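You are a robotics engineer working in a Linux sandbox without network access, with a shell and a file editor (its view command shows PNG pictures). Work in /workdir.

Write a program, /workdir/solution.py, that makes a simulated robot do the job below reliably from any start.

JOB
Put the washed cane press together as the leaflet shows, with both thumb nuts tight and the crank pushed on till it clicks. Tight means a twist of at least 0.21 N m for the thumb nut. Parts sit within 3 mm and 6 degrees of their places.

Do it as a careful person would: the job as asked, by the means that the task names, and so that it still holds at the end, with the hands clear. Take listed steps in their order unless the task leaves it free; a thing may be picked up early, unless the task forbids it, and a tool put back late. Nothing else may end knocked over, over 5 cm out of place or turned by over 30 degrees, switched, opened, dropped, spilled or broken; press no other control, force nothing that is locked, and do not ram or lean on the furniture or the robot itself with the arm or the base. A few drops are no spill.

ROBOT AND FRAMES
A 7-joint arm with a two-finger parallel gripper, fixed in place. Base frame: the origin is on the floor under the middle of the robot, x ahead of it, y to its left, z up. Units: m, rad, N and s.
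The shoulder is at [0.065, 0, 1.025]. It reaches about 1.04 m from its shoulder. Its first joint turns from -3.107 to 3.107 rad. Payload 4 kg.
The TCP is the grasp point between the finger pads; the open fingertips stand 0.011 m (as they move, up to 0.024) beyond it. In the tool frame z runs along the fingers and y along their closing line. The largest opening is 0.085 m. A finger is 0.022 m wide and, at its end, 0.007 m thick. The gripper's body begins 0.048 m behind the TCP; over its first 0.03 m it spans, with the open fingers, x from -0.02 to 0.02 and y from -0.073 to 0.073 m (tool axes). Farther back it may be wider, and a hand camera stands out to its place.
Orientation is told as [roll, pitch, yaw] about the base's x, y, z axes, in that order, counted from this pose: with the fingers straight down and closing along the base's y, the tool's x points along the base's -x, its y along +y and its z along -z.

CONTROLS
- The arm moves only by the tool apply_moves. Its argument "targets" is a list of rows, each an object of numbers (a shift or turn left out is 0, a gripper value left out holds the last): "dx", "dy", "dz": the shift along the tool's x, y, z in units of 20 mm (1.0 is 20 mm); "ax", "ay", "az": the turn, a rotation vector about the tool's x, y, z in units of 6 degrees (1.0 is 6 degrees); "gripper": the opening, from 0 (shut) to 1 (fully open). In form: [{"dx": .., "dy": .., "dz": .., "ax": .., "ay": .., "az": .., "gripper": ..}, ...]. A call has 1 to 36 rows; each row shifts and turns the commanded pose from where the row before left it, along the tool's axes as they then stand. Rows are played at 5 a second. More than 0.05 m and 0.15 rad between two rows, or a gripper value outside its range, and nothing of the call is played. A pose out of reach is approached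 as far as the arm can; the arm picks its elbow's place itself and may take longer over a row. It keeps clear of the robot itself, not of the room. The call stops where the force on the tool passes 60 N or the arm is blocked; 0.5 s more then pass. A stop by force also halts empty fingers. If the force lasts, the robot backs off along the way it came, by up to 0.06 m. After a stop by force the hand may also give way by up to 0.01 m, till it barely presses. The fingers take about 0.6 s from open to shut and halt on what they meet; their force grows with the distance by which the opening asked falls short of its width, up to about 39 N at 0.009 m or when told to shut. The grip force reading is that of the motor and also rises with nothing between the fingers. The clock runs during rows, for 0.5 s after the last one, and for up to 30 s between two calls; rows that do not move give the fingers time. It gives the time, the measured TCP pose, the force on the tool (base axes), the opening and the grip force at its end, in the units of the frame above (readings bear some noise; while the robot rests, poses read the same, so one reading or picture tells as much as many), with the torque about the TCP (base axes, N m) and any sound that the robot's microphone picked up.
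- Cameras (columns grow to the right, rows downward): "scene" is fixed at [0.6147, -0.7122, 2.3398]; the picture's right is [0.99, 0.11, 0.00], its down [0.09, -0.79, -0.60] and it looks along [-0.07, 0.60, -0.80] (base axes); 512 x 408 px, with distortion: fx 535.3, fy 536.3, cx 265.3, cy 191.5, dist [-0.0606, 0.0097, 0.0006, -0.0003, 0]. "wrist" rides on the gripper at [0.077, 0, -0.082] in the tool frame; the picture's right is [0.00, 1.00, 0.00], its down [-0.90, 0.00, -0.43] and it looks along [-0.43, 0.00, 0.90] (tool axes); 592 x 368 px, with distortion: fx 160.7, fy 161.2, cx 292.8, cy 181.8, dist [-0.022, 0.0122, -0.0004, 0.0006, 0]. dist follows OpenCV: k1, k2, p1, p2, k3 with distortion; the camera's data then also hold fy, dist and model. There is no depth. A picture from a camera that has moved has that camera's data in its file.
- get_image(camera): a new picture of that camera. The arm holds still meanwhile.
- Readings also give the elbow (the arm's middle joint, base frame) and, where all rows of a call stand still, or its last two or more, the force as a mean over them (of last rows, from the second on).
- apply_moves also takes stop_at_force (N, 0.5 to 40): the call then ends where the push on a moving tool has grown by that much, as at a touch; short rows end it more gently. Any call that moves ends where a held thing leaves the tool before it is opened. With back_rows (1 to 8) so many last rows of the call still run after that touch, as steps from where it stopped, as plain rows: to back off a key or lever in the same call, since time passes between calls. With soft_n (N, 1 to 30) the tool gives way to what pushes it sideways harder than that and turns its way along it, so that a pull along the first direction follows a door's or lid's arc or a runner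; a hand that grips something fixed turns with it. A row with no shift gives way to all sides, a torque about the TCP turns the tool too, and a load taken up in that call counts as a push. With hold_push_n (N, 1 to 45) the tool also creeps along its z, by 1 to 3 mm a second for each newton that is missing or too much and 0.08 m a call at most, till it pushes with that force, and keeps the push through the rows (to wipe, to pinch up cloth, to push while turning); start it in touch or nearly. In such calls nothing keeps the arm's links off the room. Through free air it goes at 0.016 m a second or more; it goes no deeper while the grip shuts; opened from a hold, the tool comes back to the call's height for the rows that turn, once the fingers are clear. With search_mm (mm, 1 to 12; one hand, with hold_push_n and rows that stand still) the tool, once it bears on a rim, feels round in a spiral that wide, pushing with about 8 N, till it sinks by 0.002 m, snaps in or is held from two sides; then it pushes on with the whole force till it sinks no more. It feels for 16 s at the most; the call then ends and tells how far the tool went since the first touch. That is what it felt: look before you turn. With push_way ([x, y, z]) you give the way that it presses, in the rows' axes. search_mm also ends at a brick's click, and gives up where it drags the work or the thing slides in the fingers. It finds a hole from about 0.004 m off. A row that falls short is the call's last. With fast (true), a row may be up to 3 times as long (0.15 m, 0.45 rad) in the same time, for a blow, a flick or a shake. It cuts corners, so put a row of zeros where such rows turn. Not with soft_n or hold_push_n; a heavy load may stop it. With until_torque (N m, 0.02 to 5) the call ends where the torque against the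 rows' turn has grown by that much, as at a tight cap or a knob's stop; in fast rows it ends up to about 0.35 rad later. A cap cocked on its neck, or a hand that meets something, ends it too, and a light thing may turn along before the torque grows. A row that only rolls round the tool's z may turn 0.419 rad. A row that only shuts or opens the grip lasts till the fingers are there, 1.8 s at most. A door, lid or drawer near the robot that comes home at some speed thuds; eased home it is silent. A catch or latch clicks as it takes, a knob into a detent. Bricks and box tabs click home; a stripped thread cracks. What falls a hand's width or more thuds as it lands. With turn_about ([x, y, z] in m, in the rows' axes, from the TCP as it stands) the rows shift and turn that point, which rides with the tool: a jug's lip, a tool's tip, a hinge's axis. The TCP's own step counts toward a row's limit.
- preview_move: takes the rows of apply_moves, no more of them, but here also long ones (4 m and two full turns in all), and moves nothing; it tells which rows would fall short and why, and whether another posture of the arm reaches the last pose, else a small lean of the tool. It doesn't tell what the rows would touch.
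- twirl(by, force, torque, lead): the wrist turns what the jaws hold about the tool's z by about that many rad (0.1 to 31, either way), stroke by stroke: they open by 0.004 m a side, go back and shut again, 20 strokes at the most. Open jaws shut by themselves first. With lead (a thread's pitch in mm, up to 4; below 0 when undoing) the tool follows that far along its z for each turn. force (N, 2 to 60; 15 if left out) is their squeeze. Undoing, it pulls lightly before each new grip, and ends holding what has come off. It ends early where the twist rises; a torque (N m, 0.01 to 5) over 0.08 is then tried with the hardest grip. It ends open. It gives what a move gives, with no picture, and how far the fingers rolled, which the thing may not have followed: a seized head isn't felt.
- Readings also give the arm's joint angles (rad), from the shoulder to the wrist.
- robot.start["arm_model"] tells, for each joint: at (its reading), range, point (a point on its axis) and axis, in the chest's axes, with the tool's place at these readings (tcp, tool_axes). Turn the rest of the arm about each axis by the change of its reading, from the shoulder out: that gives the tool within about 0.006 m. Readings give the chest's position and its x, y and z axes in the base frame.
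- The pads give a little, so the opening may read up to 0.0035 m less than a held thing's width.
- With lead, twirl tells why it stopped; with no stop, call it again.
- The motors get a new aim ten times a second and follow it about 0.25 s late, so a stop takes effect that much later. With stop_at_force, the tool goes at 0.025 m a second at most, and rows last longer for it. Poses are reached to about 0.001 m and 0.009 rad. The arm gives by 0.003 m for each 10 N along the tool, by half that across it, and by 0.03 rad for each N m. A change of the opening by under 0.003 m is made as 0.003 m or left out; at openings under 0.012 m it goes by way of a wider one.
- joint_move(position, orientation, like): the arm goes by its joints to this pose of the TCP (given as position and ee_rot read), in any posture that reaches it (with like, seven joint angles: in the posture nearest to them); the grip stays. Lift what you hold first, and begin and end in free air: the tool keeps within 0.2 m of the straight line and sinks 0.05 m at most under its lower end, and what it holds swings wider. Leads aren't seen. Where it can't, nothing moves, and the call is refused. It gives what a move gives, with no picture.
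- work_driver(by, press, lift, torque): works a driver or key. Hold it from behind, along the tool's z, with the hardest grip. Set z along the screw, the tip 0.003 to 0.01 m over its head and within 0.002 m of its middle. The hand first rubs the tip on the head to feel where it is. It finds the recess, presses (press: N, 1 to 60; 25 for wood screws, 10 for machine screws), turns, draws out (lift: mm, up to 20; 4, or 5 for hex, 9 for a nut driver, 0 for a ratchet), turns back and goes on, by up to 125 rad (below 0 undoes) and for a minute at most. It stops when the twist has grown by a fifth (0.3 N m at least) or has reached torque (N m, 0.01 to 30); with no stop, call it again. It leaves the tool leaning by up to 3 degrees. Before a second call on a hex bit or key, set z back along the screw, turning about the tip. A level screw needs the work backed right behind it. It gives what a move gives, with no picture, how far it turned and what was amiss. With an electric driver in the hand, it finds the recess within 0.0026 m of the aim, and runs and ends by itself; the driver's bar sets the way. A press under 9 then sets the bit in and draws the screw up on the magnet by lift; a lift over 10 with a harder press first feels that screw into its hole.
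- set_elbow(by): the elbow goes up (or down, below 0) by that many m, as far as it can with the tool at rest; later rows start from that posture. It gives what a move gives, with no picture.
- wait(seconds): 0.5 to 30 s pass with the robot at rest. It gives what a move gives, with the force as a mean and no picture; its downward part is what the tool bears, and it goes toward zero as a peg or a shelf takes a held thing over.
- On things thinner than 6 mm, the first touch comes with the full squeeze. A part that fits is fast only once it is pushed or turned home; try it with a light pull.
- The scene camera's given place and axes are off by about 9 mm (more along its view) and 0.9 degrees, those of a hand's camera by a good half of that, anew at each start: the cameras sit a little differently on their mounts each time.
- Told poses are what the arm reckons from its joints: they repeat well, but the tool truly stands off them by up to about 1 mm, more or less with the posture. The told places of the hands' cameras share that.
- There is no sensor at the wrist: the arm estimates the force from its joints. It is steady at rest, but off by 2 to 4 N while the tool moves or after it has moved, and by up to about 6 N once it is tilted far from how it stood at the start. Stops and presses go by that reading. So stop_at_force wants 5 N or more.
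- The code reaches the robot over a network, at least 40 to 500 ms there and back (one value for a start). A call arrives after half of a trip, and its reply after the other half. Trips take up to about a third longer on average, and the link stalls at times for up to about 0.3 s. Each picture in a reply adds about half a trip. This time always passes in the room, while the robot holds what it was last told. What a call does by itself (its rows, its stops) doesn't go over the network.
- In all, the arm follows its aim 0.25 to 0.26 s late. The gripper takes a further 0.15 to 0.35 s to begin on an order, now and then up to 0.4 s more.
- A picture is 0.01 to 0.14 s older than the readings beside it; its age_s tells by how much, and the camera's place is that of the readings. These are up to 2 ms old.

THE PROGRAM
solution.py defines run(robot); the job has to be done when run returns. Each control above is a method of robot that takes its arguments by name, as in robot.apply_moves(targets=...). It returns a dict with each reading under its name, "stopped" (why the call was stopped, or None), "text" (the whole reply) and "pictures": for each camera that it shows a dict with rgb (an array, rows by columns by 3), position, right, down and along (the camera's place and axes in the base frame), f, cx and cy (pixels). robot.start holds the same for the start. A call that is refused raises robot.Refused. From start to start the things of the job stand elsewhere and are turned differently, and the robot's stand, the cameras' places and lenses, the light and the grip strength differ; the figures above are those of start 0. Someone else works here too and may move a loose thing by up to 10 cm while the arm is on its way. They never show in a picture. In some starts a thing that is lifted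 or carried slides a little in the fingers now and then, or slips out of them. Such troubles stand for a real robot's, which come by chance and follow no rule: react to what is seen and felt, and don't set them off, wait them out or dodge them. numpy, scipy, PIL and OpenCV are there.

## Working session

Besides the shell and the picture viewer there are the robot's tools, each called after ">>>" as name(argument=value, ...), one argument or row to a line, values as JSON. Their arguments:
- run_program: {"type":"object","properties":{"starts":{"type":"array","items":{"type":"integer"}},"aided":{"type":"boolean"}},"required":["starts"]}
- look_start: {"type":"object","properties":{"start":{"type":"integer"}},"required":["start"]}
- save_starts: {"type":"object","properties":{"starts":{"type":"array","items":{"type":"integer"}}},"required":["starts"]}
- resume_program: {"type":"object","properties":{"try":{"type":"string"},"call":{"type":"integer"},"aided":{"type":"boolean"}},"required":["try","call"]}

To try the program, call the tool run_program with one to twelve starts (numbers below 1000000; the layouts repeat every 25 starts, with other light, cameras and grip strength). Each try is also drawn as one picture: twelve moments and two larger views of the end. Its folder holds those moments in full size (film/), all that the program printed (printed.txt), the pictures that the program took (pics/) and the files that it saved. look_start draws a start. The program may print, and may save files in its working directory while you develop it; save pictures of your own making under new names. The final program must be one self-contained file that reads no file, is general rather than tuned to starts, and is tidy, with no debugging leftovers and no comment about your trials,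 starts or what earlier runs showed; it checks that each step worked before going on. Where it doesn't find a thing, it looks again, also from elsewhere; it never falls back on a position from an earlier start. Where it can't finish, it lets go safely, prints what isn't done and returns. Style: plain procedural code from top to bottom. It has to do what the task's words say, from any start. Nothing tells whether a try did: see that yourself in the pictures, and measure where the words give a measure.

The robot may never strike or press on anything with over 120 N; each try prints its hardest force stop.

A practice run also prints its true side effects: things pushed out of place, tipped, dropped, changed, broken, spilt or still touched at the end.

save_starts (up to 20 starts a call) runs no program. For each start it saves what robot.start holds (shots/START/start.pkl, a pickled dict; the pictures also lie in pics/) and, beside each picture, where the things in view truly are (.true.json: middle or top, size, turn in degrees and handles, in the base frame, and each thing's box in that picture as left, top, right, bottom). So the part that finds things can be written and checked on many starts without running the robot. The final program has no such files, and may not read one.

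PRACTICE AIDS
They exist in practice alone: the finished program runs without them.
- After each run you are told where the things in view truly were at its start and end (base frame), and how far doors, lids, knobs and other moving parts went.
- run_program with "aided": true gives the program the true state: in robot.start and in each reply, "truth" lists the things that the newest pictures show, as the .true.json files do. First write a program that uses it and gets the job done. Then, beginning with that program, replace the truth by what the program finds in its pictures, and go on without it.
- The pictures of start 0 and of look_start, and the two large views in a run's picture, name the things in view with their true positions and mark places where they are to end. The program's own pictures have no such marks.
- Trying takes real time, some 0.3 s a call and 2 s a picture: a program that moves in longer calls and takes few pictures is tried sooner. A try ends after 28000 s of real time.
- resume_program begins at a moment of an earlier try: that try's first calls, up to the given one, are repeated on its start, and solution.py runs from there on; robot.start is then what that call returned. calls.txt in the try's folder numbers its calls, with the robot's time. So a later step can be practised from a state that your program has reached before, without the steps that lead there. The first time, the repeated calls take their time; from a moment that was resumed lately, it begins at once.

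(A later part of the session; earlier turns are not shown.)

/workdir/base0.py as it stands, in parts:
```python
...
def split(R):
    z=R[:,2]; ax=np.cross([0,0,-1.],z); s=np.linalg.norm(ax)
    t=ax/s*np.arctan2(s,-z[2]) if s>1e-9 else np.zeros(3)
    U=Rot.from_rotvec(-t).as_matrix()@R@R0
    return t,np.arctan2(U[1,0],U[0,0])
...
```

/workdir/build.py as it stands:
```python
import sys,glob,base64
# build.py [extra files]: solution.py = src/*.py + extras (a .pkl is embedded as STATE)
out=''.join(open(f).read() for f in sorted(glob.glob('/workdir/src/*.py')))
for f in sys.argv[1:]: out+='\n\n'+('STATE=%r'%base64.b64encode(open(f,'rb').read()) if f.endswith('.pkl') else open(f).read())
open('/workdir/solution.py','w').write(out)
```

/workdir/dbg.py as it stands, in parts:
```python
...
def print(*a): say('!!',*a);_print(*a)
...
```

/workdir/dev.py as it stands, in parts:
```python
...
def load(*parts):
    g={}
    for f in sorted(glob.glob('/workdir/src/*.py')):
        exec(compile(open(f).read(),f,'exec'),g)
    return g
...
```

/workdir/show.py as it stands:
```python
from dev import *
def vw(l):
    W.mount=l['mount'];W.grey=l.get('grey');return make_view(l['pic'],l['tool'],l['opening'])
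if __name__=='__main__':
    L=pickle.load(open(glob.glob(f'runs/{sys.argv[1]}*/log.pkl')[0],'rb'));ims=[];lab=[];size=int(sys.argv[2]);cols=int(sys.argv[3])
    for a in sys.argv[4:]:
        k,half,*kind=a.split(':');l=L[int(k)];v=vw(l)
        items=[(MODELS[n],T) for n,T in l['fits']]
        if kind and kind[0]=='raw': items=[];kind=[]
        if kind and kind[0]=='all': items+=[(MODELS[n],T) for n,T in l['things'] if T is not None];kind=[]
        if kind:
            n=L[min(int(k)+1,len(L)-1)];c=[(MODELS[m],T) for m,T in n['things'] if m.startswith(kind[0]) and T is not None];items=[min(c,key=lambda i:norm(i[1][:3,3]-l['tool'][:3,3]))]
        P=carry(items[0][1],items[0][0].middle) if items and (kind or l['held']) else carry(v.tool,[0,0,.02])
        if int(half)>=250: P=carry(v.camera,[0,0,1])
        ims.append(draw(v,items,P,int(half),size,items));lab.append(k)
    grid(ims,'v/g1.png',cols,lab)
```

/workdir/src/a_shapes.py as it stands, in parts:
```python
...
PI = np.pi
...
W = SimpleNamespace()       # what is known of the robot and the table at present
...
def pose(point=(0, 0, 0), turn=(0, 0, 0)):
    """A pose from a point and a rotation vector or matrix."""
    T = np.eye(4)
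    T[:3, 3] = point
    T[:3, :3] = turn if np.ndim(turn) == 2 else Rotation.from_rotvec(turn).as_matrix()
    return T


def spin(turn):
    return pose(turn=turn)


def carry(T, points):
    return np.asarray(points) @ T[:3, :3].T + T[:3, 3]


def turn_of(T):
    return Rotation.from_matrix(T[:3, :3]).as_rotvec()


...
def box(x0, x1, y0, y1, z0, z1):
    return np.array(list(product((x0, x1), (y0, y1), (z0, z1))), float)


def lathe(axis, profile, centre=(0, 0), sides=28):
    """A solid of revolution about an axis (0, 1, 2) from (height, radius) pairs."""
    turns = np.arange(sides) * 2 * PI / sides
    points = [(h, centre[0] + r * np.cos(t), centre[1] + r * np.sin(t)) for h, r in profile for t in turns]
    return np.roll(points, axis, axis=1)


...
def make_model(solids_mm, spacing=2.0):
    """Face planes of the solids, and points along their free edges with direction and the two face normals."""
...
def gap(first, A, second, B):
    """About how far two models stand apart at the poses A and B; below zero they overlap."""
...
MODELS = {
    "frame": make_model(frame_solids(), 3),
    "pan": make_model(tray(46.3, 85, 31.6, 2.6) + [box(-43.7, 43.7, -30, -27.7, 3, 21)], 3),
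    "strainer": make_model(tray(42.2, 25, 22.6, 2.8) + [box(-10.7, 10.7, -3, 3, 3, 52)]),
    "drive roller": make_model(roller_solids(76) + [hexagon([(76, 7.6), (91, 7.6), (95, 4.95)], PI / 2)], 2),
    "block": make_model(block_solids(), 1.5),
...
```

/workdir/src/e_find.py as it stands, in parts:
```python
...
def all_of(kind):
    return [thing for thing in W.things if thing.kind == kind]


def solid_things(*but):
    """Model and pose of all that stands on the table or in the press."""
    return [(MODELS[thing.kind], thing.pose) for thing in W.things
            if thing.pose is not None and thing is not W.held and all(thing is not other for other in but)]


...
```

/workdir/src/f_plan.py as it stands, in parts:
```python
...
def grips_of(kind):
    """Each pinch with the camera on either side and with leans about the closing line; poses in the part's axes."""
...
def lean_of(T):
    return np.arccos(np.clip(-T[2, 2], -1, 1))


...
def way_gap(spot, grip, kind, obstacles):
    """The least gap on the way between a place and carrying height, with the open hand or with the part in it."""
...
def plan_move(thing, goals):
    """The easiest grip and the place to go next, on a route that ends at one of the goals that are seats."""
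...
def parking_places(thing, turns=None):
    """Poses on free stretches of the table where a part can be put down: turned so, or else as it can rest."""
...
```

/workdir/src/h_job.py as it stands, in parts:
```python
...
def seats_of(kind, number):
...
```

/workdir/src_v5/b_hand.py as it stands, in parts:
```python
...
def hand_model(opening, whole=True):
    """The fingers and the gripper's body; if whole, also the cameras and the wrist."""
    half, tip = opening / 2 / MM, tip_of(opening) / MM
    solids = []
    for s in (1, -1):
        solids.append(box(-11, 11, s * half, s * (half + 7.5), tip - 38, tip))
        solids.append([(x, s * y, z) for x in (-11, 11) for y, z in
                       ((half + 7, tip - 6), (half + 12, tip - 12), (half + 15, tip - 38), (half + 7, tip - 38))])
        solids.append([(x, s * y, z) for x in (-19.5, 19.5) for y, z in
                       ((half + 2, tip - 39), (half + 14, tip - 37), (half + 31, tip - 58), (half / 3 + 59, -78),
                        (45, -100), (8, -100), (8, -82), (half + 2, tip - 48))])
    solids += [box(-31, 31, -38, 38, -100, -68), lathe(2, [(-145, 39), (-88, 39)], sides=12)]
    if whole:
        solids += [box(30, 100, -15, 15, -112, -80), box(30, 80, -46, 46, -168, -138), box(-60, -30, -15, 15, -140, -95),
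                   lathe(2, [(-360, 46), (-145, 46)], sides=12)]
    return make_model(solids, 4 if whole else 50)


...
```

```bash
cd /workdir && python rep.py 039 | grep -v "crank\[" | cut -c1-190; echo; sed -n '/== block/,/== pressure/p' runs/039_start140/log.txt | cut -c1-210 | head -60
```

```text
## 039_start140
  search [1 2 3 4 5 6 7 8 9 10] False [yoke 0.58 strain 0.55 crank 0.59 pan 0.49 pressu 0.51 drive  0.45 block 0.5 block 0.41 nut 0.59 nut 0.65 cradle 0.58 yoke r 0.55]
== pan 33 t 78.2
  held[14] #55 0.57 WIDE [-3.8, 0.5, 2.5] [0.6, -1.3, 0.5] open 2.8 -
== block 150 t 291.9
  held[36] #177 0.62 WIDE [0.2, -0.1, -0.8] [-0.0, 1.1, 0.0] open 22.8 -
  seated[38] False 0.49 [2.1, -9.6, -0.7][0.2, 0.5, 0.1] -
== block 202 t 373.2
  #234 apply_moves {'stop_at_force': 9} stopped in row 10: the force on the tool changed by as much as was ask [-0.5, -0.4, -2.1] {}
  #235 apply_moves {'hold_push_n': 8, 'search_mm': 4}  [-5.5, -6.5, 2.0] {'the tool went since the first touch': [-0.0017, -0.0011, -0.0008]}
  #236 apply_moves {'stop_at_force': 9} stopped in row 3: the force on the tool changed by as much as was aske [-1.2, -2.5, -2.0] {}
  held[47] #238 0.29 moved [0.0, 0.0, 0.0] [0.0, 0.0, 0.0] open 22.8 -
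  #250 apply_moves {'stop_at_force': 9} stopped in row 10: the force on the tool changed by as much as was ask [-1.9, -0.5, -1.5] {}
  #251 apply_moves {'hold_push_n': 8, 'search_mm': 4}  [4.8, -4.9, 1.3] {'the tool went since the first touch': [-0.0019, -0.0017, -0.001]}
  #252 apply_moves {'stop_at_force': 9} stopped in row 2: the force on the tool changed by as much as was aske [-2.7, -3.1, -1.8] {}
  held[50] #254 0.39 moved [0.0, 0.0, 0.1] [0.0, 0.0, -0.0] open 23.2 -
  held[51] #257 0.39 moved [-2.2, -0.0, 5.0] [-0.0, 0.2, 0.1] open 23.2 -
  held[52] #261 0.52 WIDE [5.2, -0.0, -6.0] [0.0, -4.8, -0.0] open 23.2 -
  #265 apply_moves {'stop_at_force': 9} stopped in row 10: the force on the tool changed by as much as was ask [0.5, -0.4, -3.3] {}
  #266 apply_moves {'hold_push_n': 8, 'search_mm': 4} stopped in row 3: it sank and bears again, or is held from two sides;  [-1.3, -0.7, 2.2] {'the tool went since the first touch': [0.0002
  #267 apply_moves {'stop_at_force': 9} stopped in row 2: the force on the tool changed by as much as was aske [-1.1, -0.3, -4.0] {}
  held[53] #269 0.37 moved [-0.0, 0.1, 0.1] [-0.0, 0.0, 0.0] open 23.2 -
  #282 apply_moves {'stop_at_force': 9} stopped in row 10: the force on the tool changed by as much as was ask [-2.4, -0.9, 0.0] {}
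  #283 apply_moves {'hold_push_n': 8, 'search_mm': 4}  [0.9, -0.6, 4.3] {'the tool went since the first touch': [-0.0027, -0.004, -0.0032]}
  #284 apply_moves {'stop_at_force': 9} stopped in row 1: the force on the tool changed by as much as was aske [1.5, 1.1, -3.4] {}
  held[56] #286 0.31 moved [0.0, 0.0, 0.0] [0.0, 0.1, -0.0] open 23.2 -
!! Setback: the block doesn't go into its place
  held[57] #292 0.57 WIDE [1.7, 0.1, 5.0] [-0.2, -2.5, 0.3] open 23.2 -
  held[65] #340 0.24 moved [0.0, 0.0, 0.0] [0.0, 0.0, -0.0] open 22.8 -
  seated[66] False 0.64 [-0.5, -5.8, 9.5][-0.0, 1.2, -0.4] -
== pressure roller 359 t 655.5
  held[75] #393 0.36 moved [0.0, 0.1, -0.6] [-0.0, 0.9, 0.0] open 47.6 -
== nut 516 t 1049.7
  held[95] #543 0.41 moved [0.0, 0.1, -0.1] [0.0, 0.0, -0.0] open 31.2 -
  held[96] #550 0.35 moved [0.0, 0.1, 0.1] [-0.0, 0.0, 0.0] open 31.2 -
== crank 600 t 1332.4
!! The press is put together.
== end 671 t 1460.8
## 039_start146
  search [1 2 3 4 5 6 7 8 9 10] False [yoke 0.61 strain 0.6 crank 0.68 pan 0.56 pressu 0.55 drive  0.55 block 0.61 block 0.39 nut 0.81 nut 0.64 cradle 0.61 yoke r 0.71]
== nut 293 t 485.1
  #324 apply_moves {'stop_at_force': 9} stopped in row 3: the force on the tool changed by as much as was aske [1.9, 0.7, 1.7] {}
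  #325 apply_moves {'hold_push_n': 8, 'search_mm': 4} stopped in row 3: it sank and bears again, or is held from two sides;  [3.6, 1.4, 0.7] {'the tool went since the first touch': [0.0004, 
== crank 463 t 1053.3
  plan crank None
  plan crank ([7.0, 0.0, 0.0], [0.0, 1.0, 0.0], 'lean 0/0', False, '[-149.4, -49.0, 13.0][0.0, -0.0, 90.0]')
  held[85] #532 0.67 WIDE [1.7, 0.9, 3.5] [-1.7, -2.8, 1.8] open 26.0 -
!! The press is put together.
== end 557 t 1222.8
## 039_start148
== block 187 t 379.3
  held[44] #222 0.32 moved [-0.0, -0.1, 0.0] [-0.0, -0.1, -0.0] open 22.9 -
== crank 470 t 1179.5
!! The press is put together.
== end 527 t 1285.1
## 039_start149
== pressure roller 234 t 365.7
!! refused joint_move it found no way there; nothing moved [ 0.42  0.98 -0.02  0.31  0.33  1.78  1.86] [ 0.35  0.79  0.    0.69 -0.3   1.78 -1.18]
  held[49] #257 0.68 WIDE [0.4, -0.0, 2.7] [-0.0, -6.3, 0.1] open 47.6 -
== nut 310 t 470.4
  held[63] #331 0.62 WIDE [0.3, 0.1, -3.5] [-0.0, -0.5, 0.0] open 29.7 -
== crank 471 t 1016.8
!! The press is put together.
== end 554 t 1138.4
## 039_start150
== crank 463 t 1068.6
!! The press is put together.
== end 523 t 1160.3
## 039_start151
== nut 308 t 592.9
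  search [62 63] True [nut 0.8]
  close_in[60..63] False -
== crank 494 t 1254.8
!! The press is put together.
== end 562 t 1383.5
## 039_start152
== crank 474 t 1085.4
  search [78 79] True [crank 0.7]
  close_in[76..79] False -
!! The press is put together.
== end 553 t 1225.3
## 039_start153
  search [1 2 3 4 5 6 7 8 9 10] False [yoke 0.54 strain 0.53 crank 0.6 pan 0.47 pressu 0.48 drive  0.46 block 0.51 block 0.43 nut 0.66 nut 0.58 cradle 0.57 yoke r 0.62]
== block 150 t 268.5
  held[37] #183 0.41 moved [0.0, -0.3, -0.1] [-0.0, 0.1, -0.0] open 22.7 -
== block 187 t 322.7
  held[44] #223 0.32 moved [0.0, 0.0, 0.0] [-0.0, 0.0, 0.0] open 22.7 -
== yoke 266 t 429.1
  #283 apply_moves {} stopped in row 7: the held thing left the tool; the commanded pose is  [0.2, 0.0, -0.4] {'heard': 'thud'}
!! Setback: the yoke left the fingers
  search [56 57] True [yoke 0.55]
== nut 415 t 808.9
  held[77] #449 0.38 moved [0.0, 0.1, 0.3] [-0.0, 0.0, -0.0] open 31.2 -
== crank 500 t 1087.2
!! The press is put together.
== end 580 t 1205.1

== block 150 t 291.9
  plan block ([0.0, 0.0, 27.0], [1.0, 0.0, 0.0], 'lean 6/6', True, '[55.0, 0.0, 123.0][0.0, 0.0, 180.0]')
  close_in[32..33] True -
  held[34] #167 0.70 moved [-0.1, 0.0, -0.6] [-0.0, -0.5, 0.0] open 22.8 -
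  held[35] #172 0.60 moved [-0.2, 0.0, 1.0] [0.0, 0.2, -0.1] open 22.8 -
  held[36] #177 0.62 WIDE [0.2, -0.1, -0.8] [-0.0, 1.1, 0.0] open 22.8 -
  #181 apply_moves {'stop_at_force': 6} stopped in row 10: the force on the tool changed by as much as was ask [0.0, 0.0, 0.7] {}
  held[37] #183 0.51 moved [0.0, 0.1, 0.0] [-0.0, -0.0, 0.0] open 22.8 -
  put [-0.0, -0.1, 0.3][-0.3, -0.1, -0.5]
  seated[38] False 0.49 [2.1, -9.6, -0.7][0.2, 0.5, 0.1] -
  seated[41] True 0.55 [-0.2, -0.0, -0.1][0.1, -0.2, -0.1] -
== block 202 t 373.2
  plan block ([0.0, 0.0, 27.0], [1.0, 0.0, 0.0], 'lean 24/24', True, '[-55.0, 0.0, 123.0][0.0, 0.0, 180.0]')
  close_in[42..43] True -
  held[44] #219 0.52 moved [-0.9, 0.1, 1.0] [-0.0, -0.7, 0.0] open 23.2 -
  held[45] #224 0.52 moved [0.9, -0.1, -0.9] [0.0, 0.8, -0.0] open 23.2 -
  held[46] #229 0.51 moved [-0.1, 0.1, -0.0] [-0.0, -0.4, 0.0] open 23.2 -
  #234 apply_moves {'stop_at_force': 9} stopped in row 10: the force on the tool changed by as much as was ask [-0.5, -0.4, -2.1] {}
  #235 apply_moves {'hold_push_n': 8, 'search_mm': 4}  [-5.5, -6.5, 2.0] {'the tool went since the first touch': [-0.0017, -0.0011, -0.0008]}
  #236 apply_moves {'stop_at_force': 9} stopped in row 3: the force on the tool changed by as much as was aske [-1.2, -2.5, -2.0] {}
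  held[47] #238 0.29 moved [0.0, 0.0, 0.0] [0.0, 0.0, 0.0] open 22.8 -
  held[48] #241 0.52 moved [-1.1, 0.0, 2.5] [-0.0, 0.2, 0.0] open 22.8 -
  held[49] #246 0.53 moved [0.0, 0.0, 0.1] [0.0, 0.0, -0.0] open 22.8 -
  #250 apply_moves {'stop_at_force': 9} stopped in row 10: the force on the tool changed by as much as was ask [-1.9, -0.5, -1.5] {}
  #251 apply_moves {'hold_push_n': 8, 'search_mm': 4}  [4.8, -4.9, 1.3] {'the tool went since the first touch': [-0.0019, -0.0017, -0.001]}
  #252 apply_moves {'stop_at_force': 9} stopped in row 2: the force on the tool changed by as much as was aske [-2.7, -3.1, -1.8] {}
  held[50] #254 0.39 moved [0.0, 0.0, 0.1] [0.0, 0.0, -0.0] open 23.2 -
  held[51] #257 0.39 moved [-2.2, -0.0, 5.0] [-0.0, 0.2, 0.1] open 23.2 -
  held[52] #261 0.52 WIDE [5.2, -0.0, -6.0] [0.0, -4.8, -0.0] open 23.2 -
  #265 apply_moves {'stop_at_force': 9} stopped in row 10: the force on the tool changed by as much as was ask [0.5, -0.4, -3.3] {}
  #266 apply_moves {'hold_push_n': 8, 'search_mm': 4} stopped in row 3: it sank and bears again, or is held from two sides;  [-1.3, -0.7, 2.2] {'the tool went since the first touch': [0.0002, 0.0003, -0.0362]}
  #267 apply_moves {'stop_at_force': 9} stopped in row 2: the force on the tool changed by as much as was aske [-1.1, -0.3, -4.0] {}
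  held[53] #269 0.37 moved [-0.0, 0.1, 0.1] [-0.0, 0.0, 0.0] open 23.2 -
  held[54] #272 0.49 moved [-0.6, -0.1, 0.6] [0.0, -0.6, -0.0] open 22.8 -
  held[55] #277 0.51 moved [0.4, -0.0, -0.8] [0.0, 0.0, -0.1] open 22.8 -
  #282 apply_moves {'stop_at_force': 9} stopped in row 10: the force on the tool changed by as much as was ask [-2.4, -0.9, 0.0] {}
  #283 apply_moves {'hold_push_n': 8, 'search_mm': 4}  [0.9, -0.6, 4.3] {'the tool went since the first touch': [-0.0027, -0.004, -0.0032]}
  #284 apply_moves {'stop_at_force': 9} stopped in row 1: the force on the tool changed by as much as was aske [1.5, 1.1, -3.4] {}
  held[56] #286 0.31 moved [0.0, 0.0, 0.0] [0.0, 0.1, -0.0] open 23.2 -
!! Setback: the block doesn't go into its place
  held[57] #292 0.57 WIDE [1.7, 0.1, 5.0] [-0.2, -2.5, 0.3] open 23.2 -
  held[58] #296 0.55 moved [-0.7, -0.0, 1.0] [-0.0, -0.0, 0.0] open 23.2 -
  #301 apply_moves {'stop_at_force': 6} stopped in row 13: the force on the tool changed by as much as was ask [-1.7, -0.3, -0.7] {}
  held[59] #303 0.54 moved [0.3, -0.0, -0.3] [-0.0, 0.2, 0.0] open 23.2 -
  put [0.2, 0.0, -4.3][-0.6, 0.1, -0.2]
  plan block ([0.0, 0.0, 27.0], [1.0, 0.0, 0.0], 'lean 6/6', True, '[-55.0, 0.0, 123.0][0.0, 0.0, 180.0]')
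  close_in[60..61] True -
  held[62] #322 0.61 moved [-0.2, 0.1, -0.6] [0.0, -0.5, 0.0] open 22.8 -
  held[63] #327 0.59 moved [0.1, -0.0, -0.0] [-0.0, 0.4, 0.1] open 22.8 -
  held[64] #332 0.54 moved [0.0, 0.0, -0.0] [-0.0, 0.2, -0.0] open 22.8 -
  #338 apply_moves {'stop_at_force': 6} stopped in row 11: the force on the tool changed by as much as was ask [-1.0, 0.2, -0.1] {}
  held[65] #340 0.24 moved [0.0, 0.0, 0.0] [0.0, 0.0, -0.0] open 22.8 -
  put [0.5, -0.3, 0.2][-0.5, -0.2, 0.1]
  seated[66] False 0.64 [-0.5, -5.8, 9.5][-0.0, 1.2, -0.4] -
  seated[69] True 0.54 [0.6, -0.5, -0.0][0.2, 0.0, -0.0] -
== pressure roller 359 t 655.5
```

```bash
cd /workdir && python show.py 039_start140 380 3 44:45 46:45 47:45 47:130 53:130 56:130
```

```text
(no output)
```

View /workdir/v/g1.png

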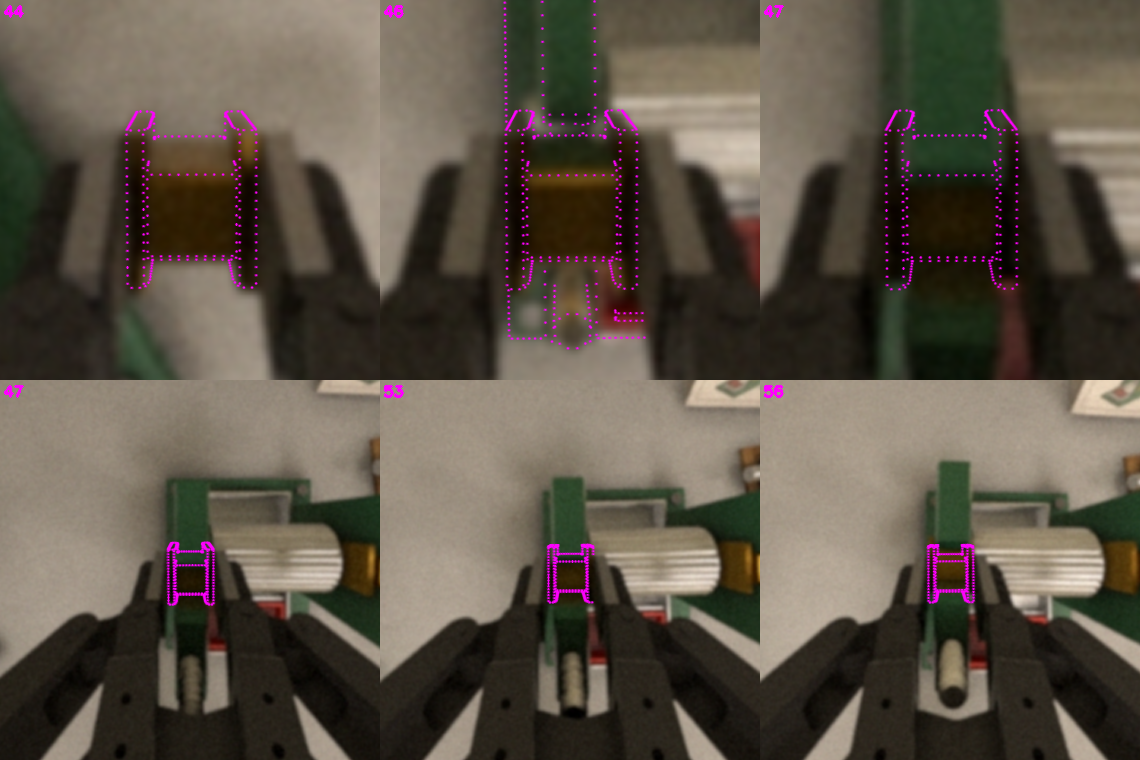

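```bash
cd /workdir && cat > t55.py <<'E'
from dev import *
d='runs/039_start140';L=pickle.load(open(d+'/log.pkl','rb'));vars(W).update(pickle.load(open(d+'/state_202.pkl','rb')))
for k in (46,47,50,53,56):
    l=L[k];T=inv(W.frame)@l['tool'];B=inv(W.frame)@l['fits'][0][1]
    print(k,(T[:3,3]*1e3).round(1),T[:3,2].round(2),'block',(B[:3,3]*1e3).round(1),np.degrees(turn_of(B@spin(PI*Z))).round(1),'stud top in tool',(carry(inv(T),[-.055,-.028,.223])*1e3).round(1),'gap',round(gap(hand_model(.023),l['tool'],MODELS['frame'],W.frame)*1e3,1))
g=[g for g in grips_of('block') if abs(g.closing[0])>.9 and g.way[2]<0 and abs(np.degrees(lean_of(g.pose))-24)<1]
for x in g:
    S=seats_of('block',1)[1];T=inv(W.frame)@S.pose@x.pose;print((T[:3,3]*1e3).round(1),T[:3,2].round(2),(carry(inv(T),[-.055,-.028,.223])*1e3).round(1),round(1e3*way_gap(S,x,'block',solid_things(*all_of('block'))),1))
E
python t55.py; grep -h "plan block" runs/03[2-9]*/log.txt | grep True | grep -o "lean [0-9]*/[0-9]*" | cut -d/ -f2 | sort -n | uniq -c
```

```text
46 [-55.1  -5.  250.2] [-0.    0.4  -0.92] block [-55.2  -0.5 203.8] [-0.4  0.  -0.2] stud top in tool [-31.9   0.4  15.8] gap 15.0
47 [-54.9  -6.3 182.7] [-0.02  0.42 -0.91] block [-55.9  -0.8 136.4] [0.8 1.1 0.5] stud top in tool [ -3.   -1.2 -45.7] gap 4.9
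50 [-55.6  -8.4 182.1] [-0.    0.43 -0.9 ] block [-55.1  -2.  133. ] [ 1.8 -0.6  1. ] stud top in tool [ -0.2   0.6 -45.3] gap 4.6
53 [-54.6  -9.3 181.4] [-0.    0.47 -0.88] block [-54.5   0.2 134.8] [ 0.2  0.3 -0.9] stud top in tool [  3.3  -0.5 -45.5] gap 4.8
56 [-55.  -15.3 177.7] [-0.02  0.52 -0.85] block [-55.3  -3.5 131.8] [2.8 0.1 1.4] stud top in tool [ 12.8  -0.6 -45.3] gap 4.9
[-55.   -4.4 169.1] [ 0.    0.41 -0.91] [ -0.3  -0.  -58.9] -1000.0
[-55.    4.4 169.1] [-0.   -0.41 -0.91] [ 51.5  -0.  -36.1] -1000.0
[-55.   -4.4 169.1] [ 0.    0.41 -0.91] [  0.3   0.  -58.9] 2.5
[-55.    4.4 169.1] [-0.   -0.41 -0.91] [-51.5   0.  -36.1] -1000.0
     73 6
      1 24
      4 48
```

```bash
cd /workdir && grep -n "plan block" runs/0[23]*/log.txt | grep True | grep -v "/6'" | cut -c1-190; grep -n -A9 "plan block.*/48', True" runs/034_start125/log.txt | cut -c1-170 | head -24
```

```text
runs/020_start0/log.txt:13:  plan block ([0.0, 0.0, 10.0], [1.0, 0.0, 0.0], 'lean 42/48', True, '[-55.0, 0.0, 160.0][180.0, 0.0, 0.0]')
runs/026_start11/log.txt:102:  plan block ([0.0, 0.0, 27.0], [1.0, 0.0, 0.0], 'lean 0/0', True, '[55.0, 0.0, 123.0][0.0, -0.0, 180.0]')
runs/026_start11/log.txt:128:  plan block ([0.0, 0.0, 27.0], [1.0, 0.0, 0.0], 'lean 0/0', True, '[55.0, 0.0, 123.0][0.0, 0.0, -0.0]')
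runs/026_start11/log.txt:136:  plan block ([0.0, 0.0, 10.0], [1.0, 0.0, 0.0], 'lean 48/42', True, '[55.0, 0.0, 160.0][180.0, -0.0, -0.0]')
runs/027_start113/log.txt:33:  plan block ([0.0, 0.0, 27.0], [1.0, 0.0, 0.0], 'lean 12/12', True, '[55.0, -0.0, 123.0][-0.0, 0.0, -0.0]')
runs/027_start115/log.txt:33:  plan block ([0.0, 0.0, 27.0], [1.0, 0.0, 0.0], 'lean 24/24', True, '[55.0, -0.0, 123.0][-0.0, 0.0, 180.0]')
runs/034_start125/log.txt:33:  plan block ([0.0, 0.0, 27.0], [1.0, 0.0, 0.0], 'lean 48/48', True, '[55.0, 0.0, 123.0][0.0, -0.0, 180.0]')
runs/034_start125/log.txt:47:  plan block ([0.0, 0.0, 27.0], [1.0, 0.0, 0.0], 'lean 42/48', True, '[55.0, 0.0, 123.0][0.0, -0.0, 180.0]')
runs/038_start142/log.txt:39:  plan block ([0.0, 0.0, 10.0], [1.0, 0.0, 0.0], 'lean 42/48', True, '[55.0, 0.0, 160.0][180.0, -0.0, 0.0]')
runs/039_start140/log.txt:44:  plan block ([0.0, 0.0, 27.0], [1.0, 0.0, 0.0], 'lean 24/24', True, '[-55.0, 0.0, 123.0][0.0, 0.0, 180.0]')
runs/039_start150/log.txt:33:  plan block ([0.0, 0.0, 27.0], [1.0, 0.0, 0.0], 'lean 48/48', True, '[55.0, -0.0, 123.0][-0.0, -0.0, 180.0]')
33:  plan block ([0.0, 0.0, 27.0], [1.0, 0.0, 0.0], 'lean 48/48', True, '[55.0, 0.0, 123.0][0.0, -0.0, 180.0]')
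34-  close_in[32..33] True -
35-  #167 apply_moves {} stopped in row 5: the held thing left the tool; the commanded pose is  [0.0, 0.7, -2.1] {}
36-!! Setback: the block left the fingers
37-  search [34, 35] True [('block', 0.5)]
38-  plan block None
39-  plan block ([0.0, 0.0, 18.0], [1.0, 0.0, 0.0], 'lean 0/0', False, '[-136.2, -177.7, 13.9][85.0, -35.0, -35.1]')
40-  close_in[36..37] True -
41-  held[38] #195 0.69 moved [-0.0, 0.2, -0.1] [0.0, -0.3, 0.1] open 22.8 -
42-  held[39] #200 0.66 moved [-0.0, -0.1, 0.2] [-0.0, 0.4, 0.1] open 22.8 -
--
47:  plan block ([0.0, 0.0, 27.0], [1.0, 0.0, 0.0], 'lean 42/48', True, '[55.0, 0.0, 123.0][0.0, -0.0, 180.0]')
48-  close_in[42..43] True -
49-  held[44] #227 0.63 moved [-0.0, 0.0, -0.0] [0.0, -0.1, 0.0] open 22.8 -
50-  held[45] #232 0.57 moved [-4.6, 0.0, 4.5] [0.0, 0.4, -0.0] open 22.8 -
51-  held[46] #237 0.53 moved [-1.6, -0.0, 1.0] [-0.0, -0.5, 0.0] open 22.8 -
52-  held[47] #245 0.55 moved [0.5, -0.1, -0.2] [-0.1, 0.3, 0.1] open 22.8 -
53-  put [0.2, -0.8, -5.4][-0.4, 0.2, -0.2]
54-  seated[48] True 0.56 [-0.0, 0.5, -0.0][-0.2, 0.0, -0.0] -
55-== block 249 t 525.0
56-  plan block ([0.0, 0.0, 27.0], [1.0, 0.0, 0.0], 'lean 6/6', True, '[-55.0, 0.0, 123.0][0.0, -0.0, 180.0]')
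```

```bash
cd /workdir && cat > t56.py <<'E'
from dev import *
import re
# at every block seating: where stud top and cheek corners were in tool axes, and the gap to a palm beginning at 47 mm
palm=make_model([box(-20,20,-38,38,-78,-47)],3)
rows=[]
for d in sorted(glob.glob('runs/02[0-7]*')+glob.glob('runs/03[2-9]*')):
    try: L=pickle.load(open(d+'/log.pkl','rb'));t=open(d+'/log.txt').read().split('\n')
    except: continue
    for a,b in zip(t,t[1:]):
        m=re.match(r'  held\[(\d+)\]',a)
        if m and b.startswith('  put'):
            l=L[int(m[1])];kind=l['held'][0]
            obs=[(n,T) for n,T in l['things'] if T is not None]
            g=min((gap(palm,l['tool'],MODELS[n],T),n) for n,T in obs)
            if g[0]<.006: rows.append((round(g[0]*1e3,1),d[5:],kind,g[1],round(np.degrees(lean_of(l['tool']))),(inv(l['frame'])@l['tool'])[:3,2].round(1).tolist(),(carry(inv(l['tool'])@l['frame'],np.array([np.sign((inv(l['frame'])@l['tool'])[0,3])*np.array([.055,.028,0])+[0,0,.223]]))[0]*1e3).round().tolist(),b.strip()))
for r in sorted(rows)[:14]: print(*r)
print(len(rows))
E
python t56.py
```

```text
-8.2 027_start113 block frame 10 [0.0, -0.2, -1.0] [15.0, 0.0, -58.0] put [0.1, 0.3, 0.2][1.6, -0.2, 0.5]
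-4.3 038_start145 block frame 7 [0.0, -0.1, -1.0] [19.0, 1.0, -57.0] put [0.4, -0.2, 0.0][0.5, 0.1, -0.0]
-4.2 032_start119 block frame 6 [0.0, -0.1, -1.0] [19.0, 1.0, -58.0] put [0.8, -0.2, 0.1][-0.5, -0.4, 0.1]
-4.2 038_start141 block frame 6 [-0.0, -0.1, -1.0] [19.0, -1.0, -58.0] put [0.6, 0.0, 0.6][0.1, -0.2, -0.3]
-4.1 027_start112 block frame 6 [0.0, -0.1, -1.0] [19.0, -0.0, -58.0] put [0.4, 0.7, 0.4][0.3, 0.0, 0.0]
-4.1 038_start137 block frame 6 [0.0, -0.1, -1.0] [19.0, 0.0, -58.0] put [-0.3, 0.2, 0.7][-0.1, -0.1, -0.1]
-4.1 039_start140 block frame 6 [0.0, 0.1, -1.0] [-19.0, 1.0, -58.0] put [0.5, -0.3, 0.2][-0.5, -0.2, 0.1]
-4.0 037_start131 block frame 6 [0.0, -0.1, -1.0] [20.0, 0.0, -57.0] put [-0.1, -0.3, -0.4][-0.1, 0.3, -0.0]
-4.0 037_start134 block frame 6 [0.0, -0.1, -1.0] [19.0, 0.0, -58.0] put [0.1, -0.5, 0.2][0.1, 0.1, 0.1]
-4.0 039_start149 block frame 6 [-0.0, -0.1, -1.0] [19.0, -1.0, -58.0] put [-0.2, -0.2, -0.1][0.1, -0.2, 0.3]
-4.0 039_start152 block frame 6 [0.0, -0.1, -1.0] [20.0, 1.0, -57.0] put [0.1, 0.3, -0.4][0.2, 0.2, -0.4]
-3.8 023_start10 block frame 6 [-0.0, -0.1, -1.0] [20.0, -0.0, -57.0] put [-0.1, 0.5, 0.6][-0.1, 0.1, -0.2]
-3.8 037_start130 block frame 6 [-0.0, -0.1, -1.0] [20.0, -1.0, -57.0] put [-0.7, 0.3, 1.0][-0.0, -0.4, 0.1]
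-3.7 027_start116 block frame 6 [-0.0, -0.1, -1.0] [20.0, -1.0, -58.0] put [-0.3, 0.0, 0.1][0.2, -0.1, -0.0]
47
```

```bash
cd /workdir && python - <<'E'
def sub(f,a,b,n=1):
    s=open('src/'+f).read();assert s.count(a)==n,(f,a,s.count(a));open('src/'+f,'w').write(s.replace(a,b))
sub('a_shapes.py','''"""The fingers and the gripper's body; if whole, also the cameras and the wrist."""''','''"""The fingers and the gripper's body; if whole, also the palm, the cameras and the wrist."""''')
sub('a_shapes.py','''        solids += [box(30, 100, -15, 15, -112, -80), box(30, 80, -46, 46, -168, -138), box(-60, -30, -15, 15, -140, -95),
                   lathe(2, [(-360, 46), (-145, 46)], sides=12)]''','''        solids += [box(-11, 11, -20, 20, -68, -46.5), box(30, 100, -15, 15, -112, -80), box(30, 80, -46, 46, -168, -138),
                   box(-60, -30, -15, 15, -140, -95), lathe(2, [(-360, 46), (-145, 46)], sides=12)]''')
E
cat > t57.py <<'E'
from dev import *
from multiprocessing import Pool
import re
def one(d):
    t=open(d+'/log.txt').read();out=d[5:]
    for num,n in enumerate(re.findall(r'== block (\d+)',t)):
        vars(W).update(pickle.load(open(d+f'/state_{n}.pkl','rb')))
        b=[x for x in all_of('block') if not x.fixed][0]
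        if b.pose is None: continue
        s=seats_of('block',num);p=plan_move(b,s) or plan_move(b,s+parking_places(b))
        out+=' None' if p is None else ' | %.0f/%.0f %s %.1f'%(np.degrees(lean_of(b.pose@p[0].pose)),np.degrees(lean_of(p[1].pose@p[0].pose)),p[1].seat,1e3*way_gap(p[1],p[0],'block',solid_things(b)))
    return out
if __name__=='__main__':
    with Pool(2) as p:
        for o in p.imap(one,sorted(glob.glob('runs/039*')+glob.glob('runs/037*')+['runs/027_start113','runs/027_start115'])): print(o,flush=True)
E
python t57.py
```

```text
027_start113 | 12/12 True 3.9 | 6/6 True 3.5
027_start115 | 30/30 True 2.4 | 6/6 True 3.7
037_start130 | 6/6 True 3.9 | 6/6 True 4.3
037_start131 | 6/6 True 3.8 | 6/6 True 3.7
037_start132 | 6/6 True 4.1 | 6/6 True 3.8
037_start133 | 6/6 True 3.9 | 6/6 True 3.9
037_start134 | 6/6 True 3.7 | 6/6 True 4.1
037_start135 | 6/6 True 3.9 | 6/6 True 4.2
037_start136 | 6/6 True 4.1 | 6/6 True 4.2
039_start140 | 6/6 True 3.5 | 24/24 True 2.5
039_start146 | 6/6 True 3.9 | 6/6 True 3.8
039_start148 | 6/6 True 4.2 | 6/6 True 3.9
039_start149 | 6/6 True 4.0 | 6/6 True 3.8
039_start150 | 48/48 True 2.3 | 6/6 True 3.8
039_start151 | 6/6 True 4.1 | 6/6 True 3.9
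039_start152 | 6/6 True 3.6 | 6/6 True 3.9
039_start153 | 6/6 True 3.9 | 6/6 True 3.6Traceback (most recent call last):
  File "<stdin>", line 3, in <module>
  File "<stdin>", line 2, in sub
AssertionError: ('a_shapes.py', '"""The fingers and the gripper\'s body; if whole, also the cameras and the wrist."""', 0)
```

```bash
cd /workdir && python - <<'E'
def sub(f,a,b,n=1):
    s=open('src/'+f).read();assert s.count(a)==n,(f,a,s.count(a));open('src/'+f,'w').write(s.replace(a,b))
sub('b_hand.py','if whole, also the cameras and the wrist.','if whole, also the palm, the cameras and the wrist.')
sub('b_hand.py','''        solids += [box(30, 100, -15, 15, -112, -80), box(30, 80, -46, 46, -168, -138), box(-60, -30, -15, 15, -140, -95),
                   lathe(2, [(-360, 46), (-145, 46)], sides=12)]''','''        solids += [box(-11, 11, -20, 20, -68, -46.5), box(30, 100, -15, 15, -112, -80), box(30, 80, -46, 46, -168, -138),
                   box(-60, -30, -15, 15, -140, -95), lathe(2, [(-360, 46), (-145, 46)], sides=12)]''')
E
python t57.py
```

```text
027_start113 | 6/6 True 3.4 | 6/6 True 3.5
027_start115 | 30/30 True 2.4 | 6/6 True 3.7
037_start130 | 6/6 True 3.9 | 6/6 True 4.3
037_start131 | 6/6 True 3.8 | 6/6 True 3.7
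037_start132 | 6/6 True 4.1 | 6/6 True 3.8
037_start133 | 6/6 True 3.9 | 6/6 True 3.9
037_start134 | 6/6 True 3.7 | 6/6 True 4.1
037_start135 | 6/6 True 3.9 | 6/6 True 4.2
037_start136 | 6/6 True 4.1 | 6/6 True 4.2
039_start140 | 6/6 True 3.5 | 18/18 True 3.2
039_start146 | 6/6 True 3.9 | 6/6 True 3.8
039_start148 | 6/6 True 4.2 | 6/6 True 3.9
039_start149 | 6/6 True 4.0 | 6/6 True 3.8
039_start150 | 48/48 True 2.4 | 6/6 True 3.8
039_start151 | 6/6 True 4.1 | 6/6 True 3.9
039_start152 | 6/6 True 3.6 | 6/6 True 3.9
039_start153 | 6/6 True 3.9 | 6/6 True 3.6
```

```bash
cd /workdir && python build.py && python t45.py && python build.py dbg.py && python -c "import ast;ast.parse(open('solution.py').read());print('ok')" && rm -rf src_v6 && cp -r src src_v6; df -h /workdir | tail -1
```

```text
unused globals ['run']
attrs never read []
long lines []
1654 lines
ok
/dev/vda        252G  7.2G   74G   9% /
```

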